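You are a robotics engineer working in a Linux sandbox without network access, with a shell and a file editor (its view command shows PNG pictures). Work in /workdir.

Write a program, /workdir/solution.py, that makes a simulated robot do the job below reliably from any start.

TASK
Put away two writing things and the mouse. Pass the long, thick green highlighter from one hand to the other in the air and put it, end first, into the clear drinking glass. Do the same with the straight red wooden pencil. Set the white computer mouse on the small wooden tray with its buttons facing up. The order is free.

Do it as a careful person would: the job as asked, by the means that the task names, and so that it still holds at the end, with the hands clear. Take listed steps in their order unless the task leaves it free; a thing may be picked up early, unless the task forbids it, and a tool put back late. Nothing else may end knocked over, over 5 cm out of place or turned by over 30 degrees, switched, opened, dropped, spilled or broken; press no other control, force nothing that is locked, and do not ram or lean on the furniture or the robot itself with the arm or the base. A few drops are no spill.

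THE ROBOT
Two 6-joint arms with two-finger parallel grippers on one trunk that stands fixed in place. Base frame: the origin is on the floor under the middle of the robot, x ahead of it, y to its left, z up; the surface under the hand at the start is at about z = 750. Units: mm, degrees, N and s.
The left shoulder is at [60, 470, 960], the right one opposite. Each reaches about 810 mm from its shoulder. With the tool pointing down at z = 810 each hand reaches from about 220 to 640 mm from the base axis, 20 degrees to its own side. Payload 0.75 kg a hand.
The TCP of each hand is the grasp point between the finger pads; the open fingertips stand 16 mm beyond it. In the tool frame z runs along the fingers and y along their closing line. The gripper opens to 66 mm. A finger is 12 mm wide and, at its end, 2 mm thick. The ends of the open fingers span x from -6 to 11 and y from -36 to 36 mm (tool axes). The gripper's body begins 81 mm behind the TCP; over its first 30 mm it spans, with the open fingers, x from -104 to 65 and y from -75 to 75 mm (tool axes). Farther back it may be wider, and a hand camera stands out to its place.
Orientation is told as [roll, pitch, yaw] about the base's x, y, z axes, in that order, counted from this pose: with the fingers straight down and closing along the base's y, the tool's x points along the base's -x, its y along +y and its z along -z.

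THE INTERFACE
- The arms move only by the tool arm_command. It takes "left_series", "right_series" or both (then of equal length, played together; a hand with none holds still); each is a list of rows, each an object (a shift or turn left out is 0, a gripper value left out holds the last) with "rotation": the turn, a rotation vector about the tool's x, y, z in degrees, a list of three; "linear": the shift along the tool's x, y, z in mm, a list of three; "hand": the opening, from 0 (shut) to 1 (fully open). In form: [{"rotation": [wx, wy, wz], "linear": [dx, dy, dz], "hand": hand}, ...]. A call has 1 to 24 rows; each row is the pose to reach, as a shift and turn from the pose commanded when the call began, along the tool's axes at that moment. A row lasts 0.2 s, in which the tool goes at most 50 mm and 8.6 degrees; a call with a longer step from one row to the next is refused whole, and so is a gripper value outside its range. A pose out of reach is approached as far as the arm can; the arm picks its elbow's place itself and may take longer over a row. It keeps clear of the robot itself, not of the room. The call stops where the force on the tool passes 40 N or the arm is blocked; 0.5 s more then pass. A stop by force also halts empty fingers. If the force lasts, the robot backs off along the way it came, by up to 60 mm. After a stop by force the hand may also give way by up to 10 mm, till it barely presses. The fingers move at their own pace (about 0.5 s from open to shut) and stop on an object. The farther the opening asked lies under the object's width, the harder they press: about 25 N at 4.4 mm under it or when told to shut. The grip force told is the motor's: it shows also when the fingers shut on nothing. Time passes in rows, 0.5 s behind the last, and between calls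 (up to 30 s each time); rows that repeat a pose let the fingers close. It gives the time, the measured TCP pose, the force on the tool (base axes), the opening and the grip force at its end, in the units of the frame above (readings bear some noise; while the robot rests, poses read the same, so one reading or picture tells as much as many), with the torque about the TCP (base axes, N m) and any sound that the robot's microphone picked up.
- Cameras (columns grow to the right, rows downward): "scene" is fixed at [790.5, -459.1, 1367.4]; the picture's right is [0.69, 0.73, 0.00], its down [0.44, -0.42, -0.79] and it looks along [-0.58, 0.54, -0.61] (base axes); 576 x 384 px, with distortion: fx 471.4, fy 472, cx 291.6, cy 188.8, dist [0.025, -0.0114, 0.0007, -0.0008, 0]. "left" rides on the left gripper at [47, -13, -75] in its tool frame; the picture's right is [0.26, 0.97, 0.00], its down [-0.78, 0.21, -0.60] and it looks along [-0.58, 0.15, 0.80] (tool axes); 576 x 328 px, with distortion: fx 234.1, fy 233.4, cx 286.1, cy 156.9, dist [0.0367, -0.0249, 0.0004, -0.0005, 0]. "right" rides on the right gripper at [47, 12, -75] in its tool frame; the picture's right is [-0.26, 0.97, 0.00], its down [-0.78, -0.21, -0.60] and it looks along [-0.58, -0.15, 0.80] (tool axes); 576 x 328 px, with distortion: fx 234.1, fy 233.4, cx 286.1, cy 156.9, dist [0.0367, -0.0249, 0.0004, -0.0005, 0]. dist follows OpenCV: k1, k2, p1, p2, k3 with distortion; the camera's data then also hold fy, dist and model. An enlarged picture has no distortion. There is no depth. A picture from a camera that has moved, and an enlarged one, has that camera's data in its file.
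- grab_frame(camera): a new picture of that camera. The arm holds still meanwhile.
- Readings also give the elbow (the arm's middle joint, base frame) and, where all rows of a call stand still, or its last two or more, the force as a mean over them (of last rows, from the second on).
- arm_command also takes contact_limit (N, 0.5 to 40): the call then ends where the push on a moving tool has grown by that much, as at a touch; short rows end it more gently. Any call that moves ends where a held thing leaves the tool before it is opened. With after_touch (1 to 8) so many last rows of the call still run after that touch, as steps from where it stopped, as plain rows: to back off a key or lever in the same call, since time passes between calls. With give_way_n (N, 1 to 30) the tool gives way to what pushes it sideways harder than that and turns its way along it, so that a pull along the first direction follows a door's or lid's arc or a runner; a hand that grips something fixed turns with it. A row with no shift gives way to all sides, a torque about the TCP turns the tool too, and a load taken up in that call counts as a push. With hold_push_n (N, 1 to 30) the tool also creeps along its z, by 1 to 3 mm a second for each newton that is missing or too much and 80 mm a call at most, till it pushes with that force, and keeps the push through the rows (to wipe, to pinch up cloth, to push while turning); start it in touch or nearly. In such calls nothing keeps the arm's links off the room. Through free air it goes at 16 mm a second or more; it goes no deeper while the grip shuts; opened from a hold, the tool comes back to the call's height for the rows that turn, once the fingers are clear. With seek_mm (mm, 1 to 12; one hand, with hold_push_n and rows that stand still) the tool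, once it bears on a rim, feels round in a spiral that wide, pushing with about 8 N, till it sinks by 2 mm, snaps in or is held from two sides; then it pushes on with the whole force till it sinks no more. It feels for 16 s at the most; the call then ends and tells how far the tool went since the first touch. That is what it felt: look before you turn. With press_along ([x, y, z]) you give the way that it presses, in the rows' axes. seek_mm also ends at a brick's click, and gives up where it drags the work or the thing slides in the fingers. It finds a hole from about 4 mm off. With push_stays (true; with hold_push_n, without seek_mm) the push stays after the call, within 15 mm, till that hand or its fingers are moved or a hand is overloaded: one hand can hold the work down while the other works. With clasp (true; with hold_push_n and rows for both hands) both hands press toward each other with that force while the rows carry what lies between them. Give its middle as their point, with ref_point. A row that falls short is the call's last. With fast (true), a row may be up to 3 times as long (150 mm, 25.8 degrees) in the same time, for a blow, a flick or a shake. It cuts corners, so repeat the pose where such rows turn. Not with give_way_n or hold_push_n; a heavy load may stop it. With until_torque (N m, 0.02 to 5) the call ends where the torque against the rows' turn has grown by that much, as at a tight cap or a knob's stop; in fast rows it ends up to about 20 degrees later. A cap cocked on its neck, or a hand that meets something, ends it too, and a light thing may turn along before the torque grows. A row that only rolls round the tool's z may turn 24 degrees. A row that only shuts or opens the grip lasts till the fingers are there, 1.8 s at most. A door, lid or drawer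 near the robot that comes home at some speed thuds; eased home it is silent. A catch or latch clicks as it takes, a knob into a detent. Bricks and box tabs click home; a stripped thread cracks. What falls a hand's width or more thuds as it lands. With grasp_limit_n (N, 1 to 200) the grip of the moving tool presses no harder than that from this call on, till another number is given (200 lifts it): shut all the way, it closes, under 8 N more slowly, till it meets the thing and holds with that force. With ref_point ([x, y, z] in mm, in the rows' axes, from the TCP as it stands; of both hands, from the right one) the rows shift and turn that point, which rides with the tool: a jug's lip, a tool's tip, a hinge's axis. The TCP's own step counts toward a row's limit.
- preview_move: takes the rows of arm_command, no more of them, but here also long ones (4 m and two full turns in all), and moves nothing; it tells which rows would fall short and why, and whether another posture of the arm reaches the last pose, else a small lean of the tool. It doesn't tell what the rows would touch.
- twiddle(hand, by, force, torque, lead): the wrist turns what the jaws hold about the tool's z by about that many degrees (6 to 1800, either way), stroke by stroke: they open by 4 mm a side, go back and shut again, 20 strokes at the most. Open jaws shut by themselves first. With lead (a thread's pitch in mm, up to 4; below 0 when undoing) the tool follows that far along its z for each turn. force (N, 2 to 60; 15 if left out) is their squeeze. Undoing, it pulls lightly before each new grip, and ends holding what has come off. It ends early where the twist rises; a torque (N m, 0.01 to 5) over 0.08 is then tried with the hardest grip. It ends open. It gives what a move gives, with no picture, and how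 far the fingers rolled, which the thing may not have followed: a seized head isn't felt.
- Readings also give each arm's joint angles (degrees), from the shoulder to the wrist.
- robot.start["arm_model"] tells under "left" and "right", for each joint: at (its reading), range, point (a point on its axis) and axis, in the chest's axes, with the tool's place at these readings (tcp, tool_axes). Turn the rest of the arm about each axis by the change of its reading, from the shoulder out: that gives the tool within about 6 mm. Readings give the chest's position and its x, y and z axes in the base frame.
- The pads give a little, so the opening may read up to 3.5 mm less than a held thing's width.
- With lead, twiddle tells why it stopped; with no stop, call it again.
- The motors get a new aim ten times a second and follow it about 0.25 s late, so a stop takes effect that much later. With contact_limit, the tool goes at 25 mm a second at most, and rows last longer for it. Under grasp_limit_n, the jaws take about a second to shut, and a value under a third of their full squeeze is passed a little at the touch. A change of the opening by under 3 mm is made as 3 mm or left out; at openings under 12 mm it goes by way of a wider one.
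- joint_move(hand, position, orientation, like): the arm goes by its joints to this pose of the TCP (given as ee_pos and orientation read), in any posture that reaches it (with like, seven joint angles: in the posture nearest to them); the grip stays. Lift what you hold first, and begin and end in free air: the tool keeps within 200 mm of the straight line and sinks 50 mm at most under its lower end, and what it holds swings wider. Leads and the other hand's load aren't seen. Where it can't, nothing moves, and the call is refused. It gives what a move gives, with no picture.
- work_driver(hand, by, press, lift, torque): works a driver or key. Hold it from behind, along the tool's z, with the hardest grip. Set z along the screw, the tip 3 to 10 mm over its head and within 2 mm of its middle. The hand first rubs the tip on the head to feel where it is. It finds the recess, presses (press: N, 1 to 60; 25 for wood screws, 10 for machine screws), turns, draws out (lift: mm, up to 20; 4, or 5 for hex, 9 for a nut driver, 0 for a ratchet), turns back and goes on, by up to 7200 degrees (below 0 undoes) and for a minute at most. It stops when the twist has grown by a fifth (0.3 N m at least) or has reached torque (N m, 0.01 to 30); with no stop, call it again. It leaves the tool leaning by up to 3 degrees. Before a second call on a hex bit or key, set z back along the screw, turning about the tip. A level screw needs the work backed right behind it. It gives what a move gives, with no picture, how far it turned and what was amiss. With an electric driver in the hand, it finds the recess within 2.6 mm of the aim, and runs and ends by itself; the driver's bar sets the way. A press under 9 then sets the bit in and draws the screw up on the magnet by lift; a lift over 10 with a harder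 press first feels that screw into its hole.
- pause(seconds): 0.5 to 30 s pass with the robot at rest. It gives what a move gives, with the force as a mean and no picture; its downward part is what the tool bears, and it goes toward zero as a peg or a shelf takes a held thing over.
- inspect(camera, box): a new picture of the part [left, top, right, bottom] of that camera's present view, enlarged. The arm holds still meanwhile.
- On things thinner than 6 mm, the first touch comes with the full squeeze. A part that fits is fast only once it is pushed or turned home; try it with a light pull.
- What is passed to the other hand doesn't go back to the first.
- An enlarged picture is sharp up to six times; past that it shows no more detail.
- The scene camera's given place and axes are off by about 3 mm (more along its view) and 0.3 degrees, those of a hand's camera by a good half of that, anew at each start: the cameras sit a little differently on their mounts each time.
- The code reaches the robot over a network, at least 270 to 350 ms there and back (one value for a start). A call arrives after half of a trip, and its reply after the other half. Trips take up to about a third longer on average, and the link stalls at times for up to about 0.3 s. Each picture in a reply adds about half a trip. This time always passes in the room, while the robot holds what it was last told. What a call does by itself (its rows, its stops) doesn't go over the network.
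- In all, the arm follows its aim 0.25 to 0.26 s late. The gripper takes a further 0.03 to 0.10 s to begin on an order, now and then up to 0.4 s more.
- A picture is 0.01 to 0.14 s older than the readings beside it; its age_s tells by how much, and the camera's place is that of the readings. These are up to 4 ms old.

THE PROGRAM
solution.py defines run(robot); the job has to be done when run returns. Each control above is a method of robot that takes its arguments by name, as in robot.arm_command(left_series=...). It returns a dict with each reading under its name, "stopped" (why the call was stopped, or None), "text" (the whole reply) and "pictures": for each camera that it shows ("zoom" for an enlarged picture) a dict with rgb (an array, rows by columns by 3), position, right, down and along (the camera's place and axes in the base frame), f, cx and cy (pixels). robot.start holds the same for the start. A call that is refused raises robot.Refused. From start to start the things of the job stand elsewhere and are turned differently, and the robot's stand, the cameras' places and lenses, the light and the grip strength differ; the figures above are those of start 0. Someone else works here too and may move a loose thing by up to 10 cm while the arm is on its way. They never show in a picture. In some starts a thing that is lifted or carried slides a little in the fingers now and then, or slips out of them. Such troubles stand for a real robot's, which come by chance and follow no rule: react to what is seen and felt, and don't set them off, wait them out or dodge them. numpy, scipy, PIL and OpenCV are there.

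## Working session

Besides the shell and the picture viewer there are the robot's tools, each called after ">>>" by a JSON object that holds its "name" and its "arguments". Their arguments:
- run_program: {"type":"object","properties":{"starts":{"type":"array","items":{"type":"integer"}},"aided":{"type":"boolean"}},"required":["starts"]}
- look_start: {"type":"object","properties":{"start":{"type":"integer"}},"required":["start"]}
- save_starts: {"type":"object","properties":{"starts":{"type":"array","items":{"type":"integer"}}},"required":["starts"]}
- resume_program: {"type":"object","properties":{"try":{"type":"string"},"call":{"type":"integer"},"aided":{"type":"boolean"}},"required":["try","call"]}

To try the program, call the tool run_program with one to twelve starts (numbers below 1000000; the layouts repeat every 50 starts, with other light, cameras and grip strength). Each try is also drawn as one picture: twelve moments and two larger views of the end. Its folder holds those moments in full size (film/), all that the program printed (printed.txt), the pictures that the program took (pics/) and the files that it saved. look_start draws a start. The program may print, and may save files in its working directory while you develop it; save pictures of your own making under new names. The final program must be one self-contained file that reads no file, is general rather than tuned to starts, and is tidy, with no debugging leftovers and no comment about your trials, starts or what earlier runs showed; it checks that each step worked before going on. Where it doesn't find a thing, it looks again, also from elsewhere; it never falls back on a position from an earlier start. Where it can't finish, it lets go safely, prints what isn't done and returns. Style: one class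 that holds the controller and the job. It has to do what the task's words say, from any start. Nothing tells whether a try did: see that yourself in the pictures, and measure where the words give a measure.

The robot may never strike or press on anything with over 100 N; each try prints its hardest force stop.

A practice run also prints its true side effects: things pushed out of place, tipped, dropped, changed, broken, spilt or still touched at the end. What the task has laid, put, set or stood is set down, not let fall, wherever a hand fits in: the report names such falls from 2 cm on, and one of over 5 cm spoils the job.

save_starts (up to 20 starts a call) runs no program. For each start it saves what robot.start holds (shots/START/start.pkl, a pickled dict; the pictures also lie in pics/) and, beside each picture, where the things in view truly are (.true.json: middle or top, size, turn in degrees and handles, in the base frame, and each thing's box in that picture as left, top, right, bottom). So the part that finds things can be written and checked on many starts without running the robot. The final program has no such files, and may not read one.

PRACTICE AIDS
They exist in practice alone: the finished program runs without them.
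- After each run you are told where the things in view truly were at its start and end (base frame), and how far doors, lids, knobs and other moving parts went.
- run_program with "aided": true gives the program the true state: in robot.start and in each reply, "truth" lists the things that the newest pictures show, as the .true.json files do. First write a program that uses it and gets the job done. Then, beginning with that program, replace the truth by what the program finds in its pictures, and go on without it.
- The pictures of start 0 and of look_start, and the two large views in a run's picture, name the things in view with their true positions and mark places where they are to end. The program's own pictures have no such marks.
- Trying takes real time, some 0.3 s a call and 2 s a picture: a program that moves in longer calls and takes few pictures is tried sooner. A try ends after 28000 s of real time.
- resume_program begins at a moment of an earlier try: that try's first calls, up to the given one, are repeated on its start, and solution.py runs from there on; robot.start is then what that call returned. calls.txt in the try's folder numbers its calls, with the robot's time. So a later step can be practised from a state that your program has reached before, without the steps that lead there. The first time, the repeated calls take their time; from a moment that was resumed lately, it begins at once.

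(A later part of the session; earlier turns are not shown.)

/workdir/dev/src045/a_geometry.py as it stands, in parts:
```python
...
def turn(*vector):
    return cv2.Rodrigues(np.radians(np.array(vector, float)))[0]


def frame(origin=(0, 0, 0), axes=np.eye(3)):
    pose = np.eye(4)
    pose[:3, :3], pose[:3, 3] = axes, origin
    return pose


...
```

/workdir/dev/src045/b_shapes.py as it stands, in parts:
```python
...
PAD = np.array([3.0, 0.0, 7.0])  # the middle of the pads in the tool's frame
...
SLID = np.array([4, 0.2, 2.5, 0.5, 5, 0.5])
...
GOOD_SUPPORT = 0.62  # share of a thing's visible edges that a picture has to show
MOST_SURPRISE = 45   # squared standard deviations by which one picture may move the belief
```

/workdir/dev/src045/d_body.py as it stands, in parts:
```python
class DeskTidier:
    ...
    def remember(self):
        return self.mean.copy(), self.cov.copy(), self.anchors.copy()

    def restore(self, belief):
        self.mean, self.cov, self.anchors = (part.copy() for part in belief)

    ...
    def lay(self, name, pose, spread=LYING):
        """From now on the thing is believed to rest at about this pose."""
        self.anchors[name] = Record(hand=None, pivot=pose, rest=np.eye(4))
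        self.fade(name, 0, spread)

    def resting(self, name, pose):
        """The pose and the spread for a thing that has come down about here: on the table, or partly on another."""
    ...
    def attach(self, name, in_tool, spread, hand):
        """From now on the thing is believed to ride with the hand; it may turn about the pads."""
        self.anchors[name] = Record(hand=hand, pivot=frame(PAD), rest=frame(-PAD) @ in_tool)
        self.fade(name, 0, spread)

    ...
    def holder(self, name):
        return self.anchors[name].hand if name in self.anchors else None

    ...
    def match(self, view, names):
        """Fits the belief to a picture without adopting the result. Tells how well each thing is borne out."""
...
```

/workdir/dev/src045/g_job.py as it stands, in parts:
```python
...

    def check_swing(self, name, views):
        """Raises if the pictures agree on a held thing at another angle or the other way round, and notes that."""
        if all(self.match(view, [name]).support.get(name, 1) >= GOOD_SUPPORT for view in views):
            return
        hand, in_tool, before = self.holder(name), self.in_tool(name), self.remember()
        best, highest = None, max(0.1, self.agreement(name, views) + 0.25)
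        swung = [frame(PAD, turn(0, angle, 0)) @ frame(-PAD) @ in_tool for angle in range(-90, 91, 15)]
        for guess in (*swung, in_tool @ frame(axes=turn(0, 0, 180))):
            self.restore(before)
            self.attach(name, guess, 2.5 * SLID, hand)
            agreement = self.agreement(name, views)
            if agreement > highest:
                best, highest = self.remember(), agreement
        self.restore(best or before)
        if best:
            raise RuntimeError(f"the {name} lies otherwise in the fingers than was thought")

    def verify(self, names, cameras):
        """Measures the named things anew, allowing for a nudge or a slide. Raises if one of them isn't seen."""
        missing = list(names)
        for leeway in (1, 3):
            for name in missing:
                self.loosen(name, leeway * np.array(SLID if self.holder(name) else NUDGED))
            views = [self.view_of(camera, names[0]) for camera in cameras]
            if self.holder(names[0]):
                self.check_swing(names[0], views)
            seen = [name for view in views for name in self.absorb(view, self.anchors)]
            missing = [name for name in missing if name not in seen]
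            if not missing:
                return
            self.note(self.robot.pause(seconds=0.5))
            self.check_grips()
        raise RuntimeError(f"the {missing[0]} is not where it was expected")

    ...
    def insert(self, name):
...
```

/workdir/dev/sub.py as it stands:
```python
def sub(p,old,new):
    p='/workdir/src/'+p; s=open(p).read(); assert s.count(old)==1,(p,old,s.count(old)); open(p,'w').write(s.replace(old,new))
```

```bash
cd /workdir && awk -F'[][ ]' '$2>=96 && $2<=135' runs/045_start520/dbg.txt | cut -c1-190; echo ......; awk -F'[][ ]' '$2>=205 && $2<=300' runs/045_start520/dbg.txt | grep -v "^.*DONE" | cut -c1-190
```

```text
[97 181s]   see right sur 2 mous 0.89[-0.2  0.2 -1.2] penc 0.50 REJ
[97 181s]      held mous [ 0.9  0.2 17.6] ang -170.6 
[98 181s]   see scene sur 1 mous 0.95[-0.1  0.5 -0.5] tray 1.00[0.1 0.  0. ]
[98 181s]      held mous [ 0.7  0.2 17.8] ang -170.4 
[99 181s] DONE pick ['mouse'] cpu 2
[101 190s] travel right [ 393.1 -283.6  803.5] miss [-0.2 -0.3 -2.1] [-0.1  0.2  0.2] q [ 30  27 105  -1  54  11] w 56.4 F [15.3, 10.8, -8.4] cpu 0.3
[103 190s]   see right sur 6 mous 0.90[0.  0.1 1.1] tray 1.00[ 0.6  1.3 -0.2]
[103 190s]      held mous [ 0.8  0.3 18.9] ang -168.6 
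[103 190s]   see scene sur 16 mous 1.00[ 1.3  0.6 -1.5] tray 1.00[-0.1 -0.2  0. ]
[103 190s]      held mous [ 0.1  0.3 19.9] ang -169.9 
[104 194s] slide right [ 391.9 -282.3  788.5] miss [ 0.  -0.2 -0.4] [ 0.2 -0.1  0.3] q [ 31  29 105  -3  53  15] w 46.8 F [1.6, 0.6, 11.1] cpu 0.0
[106 194s]   !! verify [] the mouse lies otherwise in the fingers than was thought
[106 194s]   !! put_mouse [] the mouse lies otherwise in the fingers than was thought
[106 194s] DONE recover ['mouse'] cpu 0
[107 194s]   see scene sur 1 mous 0.95[0.1 0.  0.1] tray 1.00[ 0.5 -0.1  0. ]
[107 194s]      held mous [-2.2 -0.  31.5] ang -173.7 
[107 194s] DONE find ['tray'] cpu 0
[108 201s] STOP stopped in row 6 (right hand): the held thing left the tool; the commanded pose is now the measured one
[108 201s]   !! send ['right'] the mouse has left the right hand
[108 201s]   !! travel ['right'] the mouse has left the right hand
[108 201s]   !! put_mouse [] the mouse has left the right hand
[109 202s] grip right 12.0 -> 12.1 0.0
[110 205s] slide right [ 396.3 -280.2  870. ] miss [2.9 2.3 7. ] [-0.6 -1.1 -0.1] q [ 30  18 103  -1  61  13] w 12.1 F [-2.4, -0.5, -10.6] cpu 0.0
[112 211s] travel right [ 300.2 -470.  1080.1] miss [ 0.3 -0.3  1.3] [ 0.1 -0.1 -0.2] q [  1 -23 109  -2  90   2] w 12.1 F [1.5, 1.9, -10.7] cpu 0.1
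[113 211s]   see scene sur 5 tray 0.83[ 1.5 -3.1 -0. ]
[113 211s]   adopt mouse scene True HOME [ 390.9 -287.2  759. ] sup 0.00 (array([ 391.1, -288.3,  759.5]), [0.94, 0.35, 0.02])
[113 211s] DONE check_home ['mouse', 'scene'] cpu 0
[113 211s] DONE recover ['mouse'] cpu 0
[114 211s]   see scene sur 0 glas 0.97[0.1 0.7 0. ] mous 1.00[ 0.2 -0.3 -0.2] tray 1.00[ 0.1 -0.2 -0. ]
[114 211s] DONE find ['glass'] cpu 0
[115 211s]   see scene sur 0 high 0.99[-0.5 -0.1 -0. ] penc 0.84[0. 0. 0.]
[117 211s]   adopt highlighter scene False  [456.  228.  758.5] sup 0.99 
[118 211s]   adopt highlighter scene False  [414.  250.  758.5] sup 0.67 
[119 211s]   adopt highlighter scene False  [498.  206.  758.5] sup 0.36 
[120 211s]   adopt highlighter scene False  [ 592.  -290.   758.5] sup 0.22 
[121 211s]   see scene sur 0 high 0.99[-0.  0.  0.] penc 0.84[ 0. -0.  0.]
[123 211s]   adopt highlighter scene False  [456.  228.  758.5] sup 0.99 
[124 211s]   adopt highlighter scene False  [414.  250.  758.5] sup 0.67 
[125 211s]   adopt highlighter scene False  [498.  206.  758.5] sup 0.36 
[126 211s]   adopt highlighter scene False  [ 592.  -292.   758.5] sup 0.22 
[129 226s] travel left [ 352.7  281.6 1004.8] miss [ 1.6 -1.1  1.4] [ 0.  -0.2  0.1] q [ 32  -3 103   2  76  -2] w 66.0 F [-9.9, 7.8, -3.6] cpu 0.0
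[130 226s]   see left sur 1 high 0.97[-0.7  1.1 -0.2]
[130 226s] DONE find ['highlighter'] cpu 3
[130 226s] DONE plan_grasp ['highlighter'] cpu 0
[131 231s] travel left [426.3 243.7 811. ] miss [ 3.  -1.   0.4] [ 0.1 -0.4 -0.4] q [30 28 99  2 51  4] w 66.0 F [-11.2, 5.0, 3.8] cpu 0.0
[132 231s]   see left sur 1 high 0.99[1.5 0.4 0.1]
[133 233s] grip left 31 -> 31.0 0.1
[135 237s] slide left [425.2 244.6 788. ] miss [-0.4  0.5 -1.1] [-0.1  0.2  0.2] q [ 31  31 101   2  48   4] w 31.0 F [-0.7, 2.5, -7.6] cpu 0.0
......
[205 368s] travel right [ 300.2 -470.  1080.1] miss [-0.5 -1.4 -0.5] [0.2 0.1 0.1] q [  1 -23 109  -2  90   2] w 30.7 F [12.7, 0.9, 5.7] cpu 0.1
[206 368s]   see scene sur 0 penc 0.91[-0.1 -0.1 -0. ]
[207 373s] travel left [271.9 289.3 811.3] miss [ 3.3 -3.5  2.1] [-0.3 -0.6 -0. ] q [ 43  12 129  -5  47 -27] w 65.7 F [-7.0, 8.0, 3.2] cpu 0.1
[208 373s]   see left sur 2 penc 0.57 REJ
[210 375s]   see left sur 1 penc 0.57 REJ
[211 377s]   !! verify [] the pencil is not where it was expected
[211 377s]   !! pick ['pencil'] the pencil is not where it was expected
[212 380s] slide left [277.9 276.  868.2] miss [ 0.7 -1.1  1.1] [ 0.1 -0.2  0.2] q [ 44   5 124  -4  59 -28] w 65.7 F [0.1, 1.6, -10.5] cpu 0.0
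[213 385s] travel left [ 232.4  389.7 1080.1] miss [-1.7 -0.1  2.1] [ 0.3 -0.1 -0.4] q [ 24 -32 115   2  97   0] w 65.7 F [3.0, -0.6, -8.2] cpu 0.0
[214 385s]   see scene sur 1 glas 0.97[ 0.1 -0.   0. ] high 0.99[ 0.3 -0.2 -0.4] mous 1.00[-0. -0. -0.] tray 1.00[-0. -0. -0.]
[215 385s]   see scene sur 2 penc 0.84[-0.8 -6.9  0. ]
[216 391s] travel left [271.1 282.4 811.3] miss [ 3.5 -2.9  2. ] [-0.3 -0.8  0.2] q [ 44  12 128  -5  48 -26] w 65.7 F [-7.7, 7.8, 3.6] cpu 0.1
[217 391s]   see left sur 1 penc 0.59 REJ
[219 392s]   see left sur 3 penc 0.64[-8.   0.4 -1.5]
[220 395s] grip left 22 -> 21.7 0.0
[224 403s] slide left [273.4 274.9 788.3] miss [ 0.7 -1.  -0.3] [-0.1 -0.   0.2] q [ 45  17 127  -5  44 -25] w 21.7 F [-0.7, 3.0, -9.5] cpu 0.0
[225 403s]   see left sur 4 penc 0.75[-4.  -0.2 -0.8]
[228 410s] slide left [274.2 271.  771.3] miss [ 0.3 -0.6 -0.3] [-0.1 -0.3  0.3] q [ 45  20 127  -6  41 -24] w 21.7 F [6.2, -6.1, -1.7] cpu 0.0
[229 410s]   see left sur 0 penc 0.74[-0.3 -0.2 -0.4]
[230 412s] slide left [274.1 270.5 763.8] miss [0.4 0.7 2.3] [-0.2  0.   0.3] q [ 45  21 127  -6  40 -24] w 21.7 F [-0.3, 2.8, 14.4] cpu 0.0
[232 416s] grip left 0 -> 6.2 33.1
[232 416s]   attach pencil left [-21.5  -0.    9. ] [-0.98, -0.0, -0.17]
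[234 418s]   see left sur 0 penc 0.72[-0.4 -0.2  0.8]
[234 418s]      held penc [-21.9  -0.2   9.8] ang -170.4 
[235 418s]   see scene sur 0 glas 0.97[ 0. -0.  0.] high 0.98[ 0.1 -0.1 -0.2] mous 1.00[-0. -0. -0.] tray 1.00[-0. -0. -0.]
[236 422s] grip right 66.0 -> 65.7 0.1
[237 427s] travel left [409.9  63.7 924.5] miss [-0.2 -1.4  0.5] [ 0.2 -0.2 -0.3] q [ 61  25  94 -53  46 -10] w 5.9 F [-6.7, 13.3, 1.1] cpu 0.1
[239 427s]   see left sur 0 penc 0.67[ 0.2 -0.   0.3]
[239 427s]      held penc [-21.7  -0.2  10. ] ang -169.3 
[239 427s]   see scene sur 0 high 1.00[-0.  0. -0.] tray 1.00[0. 0. 0.]
[242 440s] travel right [403.8 -67.4 947.2] miss [ 1.3  0.3 -0.6] [-0.3  0.  -0. ] q [ 32  28  92  66  58 128] w 65.7 F [-14.3, -11.0, 1.4] cpu 0.1
[244 440s]   see right sur 11 glas 1.00[ 0.4 -0.4  0.2] high 0.77[ 0.4 -0.4  0.1] penc 1.00[-9.4 -0.8 -9. ]
[244 440s]      held penc [-34.   -0.5   7.4] ang -169.2 
[244 440s]   see left sur 0 penc 0.57 REJ
[246 446s] slide right [390.6 -54.5 931.2] miss [-1.  -0.4 -0.6] [ 0.  -0.3 -0. ] q [ 35  28  94  69  55 126] w 65.7 F [-3.9, -1.5, -7.6] cpu 0.0
[248 446s]   !! verify [] the pencil lies otherwise in the fingers than was thought
[248 446s]   !! hand_over ['pencil'] the pencil lies otherwise in the fingers than was thought
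[249 451s] slide right [ 401.7 -100.5  958.9] miss [-0.  -1.2 -0.9] [ 0.2 -0.4 -0.2] q [ 29  24  96  65  62 127] w 65.7 F [15.0, 10.9, -5.2] cpu 0.0
[252 462s] travel right [ 300.2 -470.  1080.1] miss [-0.4 -2.1  1.8] [ 0.1  0.  -0.1] q [  1 -23 109  -2  91   1] w 65.7 F [1.8, 1.4, -8.8] cpu 0.1
[253 462s]   see scene sur 0 high 1.00[-0.  0. -0.] mous 1.00[ 0. -0. -0.] tray 1.00[0. 0. 0.]
[255 466s] travel left [342.  150.  924.1] miss [-0.2 -0.5 -1.3] [-0.  -0.1 -0.1] q [ 64   8 121 -61  42   5] w 5.9 F [6.3, -13.3, -3.7] cpu 0.0
[256 466s]   see scene sur 0 mous 1.00[ 0. -0. -0.] tray 1.00[-0.  0. -0.]
[259 473s] travel right [ 386.9 -115.7  996.3] miss [-1.5 -0.   0. ] [-0.2  0.3 -0.1] q [48 23 70 -2 81  0] w 65.7 F [-13.5, -16.3, -7.2] cpu 0.1
[260 473s]   see right sur 4 glas 1.00[ 1.  -0.7  0.5] high 0.97[-0.1 -0.5  0.3]
[261 479s] travel right [ 300.2 -470.  1080.1] miss [-0.8 -0.2  1.1] [-0.1 -0.  -0.3] q [  1 -23 109  -2  90   2] w 65.7 F [1.7, 1.8, -6.9] cpu 0.1
[262 483s] travel left [332.8  89.  924.6] miss [-0.1 -0.6  0.1] [ 0.4 -0.1 -0.5] q [ 71  24  95 -48  68  10] w 5.9 F [-2.8, 15.2, -0.7] cpu 0.0
[264 483s]   see left sur 0 penc 1.00[-0.1 -0.1  0.3]
[264 483s]      held penc [-43.8  -0.2   5.7] ang 9.8 
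[264 483s]   see scene sur 0 mous 1.00[ 0.  0. -0.] tray 1.00[ 0. -0.  0.]
[266 494s] travel right [374.  -57.6 944.4] miss [-0.4 -0.1 -0.4] [ 0.2 -0.3 -0.2] q [ 34  36  79  60  77 124] w 65.7 F [-17.0, -12.7, 1.4] cpu 0.1
[268 494s]   see right sur 1 glas 1.00[ 0.4  0.4 -0.4] penc 1.00[ 0.4  0.3 -1. ]
[268 494s]      held penc [-44.2   0.2   5.6] ang 10.2 
[268 494s]   see left sur 0 penc 1.00[ 0.3 -0.2 -0. ]
[268 494s]      held penc [-43.9   0.1   5.6] ang 10.2 
[271 502s] slide right [356.7 -36.1 929.2] miss [-0.  -0.7 -0.8] [ 0.  -0.1 -0.1] q [ 37  37  81  61  73 123] w 65.7 F [-2.7, -1.4, -8.6] cpu 0.0
[273 502s]   see right sur 0 penc 1.00[ 0.1 -0.1 -0.5]
[273 502s]      held penc [-43.9   0.3   5.5] ang 10.4 
[273 502s]   see left sur 0 penc 1.00[ 0.1 -0.  -0. ]
[273 502s]      held penc [-43.8   0.3   5.5] ang 10.4 
[275 507s] slide right [345.5 -21.1 918.2] miss [ 0.2 -0.5 -0.9] [-0.  -0.   0.1] q [ 40  38  81  62  71 123] w 65.7 F [-8.4, -7.3, -4.1] cpu 0.0
[277 507s]   see right sur 0 penc 1.00[ 0.  -0.  -0.3]
[277 507s]      held penc [-44.    0.5   5.5] ang 10.3 
[277 507s]   see left sur 0 penc 1.00[ 0.1 -0.1  0.1]
[277 507s]      held penc [-43.9   0.4   5.6] ang 10.3 
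[278 511s] slide right [345.9 -21.  917.8] miss [0.8 0.4 0.5] [-0.1  0.2 -0.4] q [ 40  38  81  62  71 123] w 65.7 F [-10.2, -8.7, 3.0] cpu 0.0
[280 514s] grip right 0 -> 6.2 32.6
[280 514s]   attach pencil right [42.9  0.  49. ] [0.71, -0.0, 0.71]
[281 516s] grip left 45 -> 45.0 0.0
[282 519s] slide left [294.3  76.1 962.2] miss [-0.8  0.2  0.7] [ 0.4 -0.2 -0.1] q [ 76  21  91 -45  75   8] w 45.0 F [2.1, 0.8, -8.8] cpu 0.0
[284 519s]   see left sur 2 glas 0.51 REJ high 0.93[ 0.  -0.4 -0.4] mous 0.86[ 0.3 -0.9 -0.8] penc 1.00[ 0.6  0.3 -0.2] tray 1.00[ 0.3 -0.9 -0.8]
[284 519s]      held penc [43.5  0.1 49.1] ang 44.6 
[284 519s]   see right sur 0 penc 1.00[0.  0.2 0. ]
[284 519s]      held penc [43.5  0.3 49.1] ang 44.6 
[286 527s] travel left [ 232.4  389.7 1080.1] miss [-1.6 -0.2  0. ] [ 0.1  0.1 -0.1] q [ 24 -32 115   2  96   0] w 45.0 F [7.3, -4.8, 3.9] cpu 0.1
[289 540s] travel right [ 410.6   -6.6 1022.4] miss [-0.4 -1.2  0.4] [ 0.2  0.1 -0.1] q [ 50  27  65  12  59 -47] w 5.6 F [16.6, 18.2, 4.7] cpu 0.1
[290 542s] grip left 66.0 -> 66.0 0.0
[291 547s] travel left [ 425.3  179.7 1017.2] miss [0.9 0.1 1. ] [-0.2 -0.2  0.1] q [ 26   6  98  36  55 -65] w 66.0 F [-11.5, 6.3, -3.2] cpu 0.1
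[294 547s]   see left sur 4 glas 0.62[ 0.7  1.6 -0.4] high 1.00[-0.   0.6  0.1] mous 0.64[-0.2  0.5 -0.3] penc 1.00[1.5 2.7 1. ] tray 0.90[-0.3  0.6  0. ]
[294 547s]      held penc [43.5 -0.3 51.2] ang 45.5 
[294 547s]   see scene sur 1 glas 0.87[-0.2 -0.4  0. ] high 0.92[-0.1  0.1  0. ] mous 1.00[-0.1  0.1  0. ] penc 1.00[-0.2 -0.1 -0.3] tray 1.00[-0.1  0.1  0. ]
[294 547s]      held penc [43.8 -0.2 51.3] ang 45.5 
[294 547s]   see right sur 0 penc 1.00[ 0. -0.  0.]
[294 547s]      held penc [43.8 -0.2 51.3] ang 45.5 
[295 552s] slide right [ 414.3  -11.5 1005.3] miss [ 0.5 -0.4 -2.4] [ 0.1 -0.2 -0.2] q [ 49  27  67  13  56 -48] w 5.6 F [2.6, 4.2, 7.2] cpu 0.0
[298 552s]   see left sur 1 glas 0.64[ 0.4  0.1 -0.2] high 1.00[0.1 0.  0.1] mous 0.60 REJ penc 1.00[-0.4  0.3 -1. ] tray 0.89[-0.   0.1  0.1]
[298 552s]      held penc [42.9 -0.5 50.5] ang 45.6 
[298 552s]   see scene sur 1 glas 0.86[-0.  -0.5  0. ] high 0.76[-0.  0.  0.] mous 1.00[-0.  0.  0.] penc 1.00[-0.1  0.1 -0.3] tray 1.00[-0.  0.  0.]
[298 552s]      held penc [43.  -0.4 50.8] ang 45.6 
[298 552s]   see right sur 0 penc 1.00[-0.1  0.1  0. ]
[298 552s]      held penc [42.9 -0.3 50.8] ang 45.6 
[299 558s] slide right [429.  -37.1 921.4] miss [-0.7 -0.5 -1.9] [-0.4  0.1 -0. ] q [ 46  29  80  17  44 -57] w 5.6 F [3.6, 4.1, 7.7] cpu 0.0
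```

```bash
cd /workdir && cat > /tmp/e.py <<'EOF'
import sys; sys.path.insert(0,'dev')
from sub import sub
s=open('src/g_job.py').read()
old=s[s.index("    def check_swing"):s.index("    def verify")]
new='''    def check_lie(self, name, views):
        """Raises if the pictures agree on a thing the other way round or swung in the fingers, and notes that."""
        support = min(self.match(view, [name]).support.get(name, 1) for view in views)
        if support >= FULL_SUPPORT:
            return
        hand, pose, before = self.holder(name), self.pose(name), self.remember()
        guesses = [pose @ frame(axes=turn(0, 0, 180))]
        if hand and support < GOOD_SUPPORT:
            pads = self.pose(hand) @ frame(PAD)
            guesses += [pads @ frame(axes=turn(0, angle, 0)) @ inv(pads) @ pose for angle in range(-90, 91, 15)]
        best, highest = None, max(0.1, self.agreement(name, views) + 0.25)
        for guess in guesses:
            self.restore(before)
            if hand:
                self.attach(name, inv(self.pose(hand)) @ guess, 2.5 * SLID, hand)
            else:
                self.lay(name, *self.resting(name, guess))
            agreement = self.agreement(name, views)
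            if agreement > highest:
                best, highest = self.remember(), agreement
        self.restore(best or before)
        if best:
            raise RuntimeError(f"the {name} lies otherwise than was thought")

'''
sub('g_job.py',old,new)
sub('g_job.py','''            if self.holder(names[0]):
                self.check_swing(names[0], views)
''','''            self.check_lie(names[0], views)
''')
sub('b_shapes.py',"""MOST_SURPRISE =""","""FULL_SUPPORT = 0.8   # the share from which no other pose is tried for it
MOST_SURPRISE =""")
EOF
python3 /tmp/e.py && ./build.sh && grep -n "check_swing" -r src dev/tail.py; cat runs/04[45]_start*/dbg.txt | grep -E " see (left|right|scene)" | grep -oE "(penc|high|mous) [01]\.[0-9]+" | awk '{b=int($2*10)/10; c[$1" "b]++} END{for(k in c) print k, c[k]}' | sort | awk '{printf "%s:%s=%s  ", $1,$2,$3} END{print ""}'
```

```text
high:0=20  high:0.1=4  high:0.2=9  high:0.3=6  high:0.4=6  high:0.5=16  high:0.6=21  high:0.7=44  high:0.8=109  high:0.9=809  high:1=248  mous:0.3=2  mous:0.5=2  mous:0.6=8  mous:0.7=40  mous:0.8=174  mous:0.9=549  mous:1=442  penc:0=20  penc:0.1=7  penc:0.2=1  penc:0.3=1  penc:0.4=15  penc:0.5=22  penc:0.6=21  penc:0.7=39  penc:0.8=155  penc:0.9=214  penc:1=701  
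```

```bash
cd /workdir && cat > /tmp/e.py <<'EOF'
import sys; sys.path.insert(0,'dev')
from sub import sub
sub('g_job.py',"guesses = [pose @ frame(axes=turn(0, 0, 180))]","guesses = [pose, pose @ frame(axes=turn(0, 0, 180))]")
sub('g_job.py',"for angle in range(-90, 91, 15)]\n        best","for angle in range(-90, 91, 15) if angle]\n        best")
sub('g_job.py','''"""Raises if the pictures agree on a thing the other way round or swung in the fingers, and notes that."""''','''"""Raises if the pictures agree on a thing shifted, the other way round or swung in the fingers; notes that."""''')
EOF
python3 /tmp/e.py && ./build.sh && awk 'length>120' solution.py | grep -v "_say\|_wrap\|_NAME" | head
```

```text
            guesses += [pads @ frame(axes=turn(0, angle, 0)) @ inv(pads) @ pose for angle in range(-90, 91, 15) if angle]
    def __init__(s, r): s.r=r; s.start=r.start; s.Refused=r.Refused; s.n=0; s.log=[('start',{},r.start)]; s.truth={}; s.t=0
    if p.get('dist') is not None: v.rgb=cv2.undistort(p['rgb'],np.array([[v.focal[0],0,v.centre[0]],[0,v.focal[1],v.centre[1]],[0,0,1]]),np.array(p['dist']))
            for u,q in zip(e.where,e.quality): cv2.circle(im,(int(u[0]*8),int(u[1]*8)),6,(255,255,0) if q>.3 else (0,0,255),-1,cv2.LINE_AA,3)
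for _n in ('push_mouse_inland','pick','hand_over','insert','set_aside','recover','find','put_mouse','check_home','verify','plan_meeting','plan_grasp'):
```

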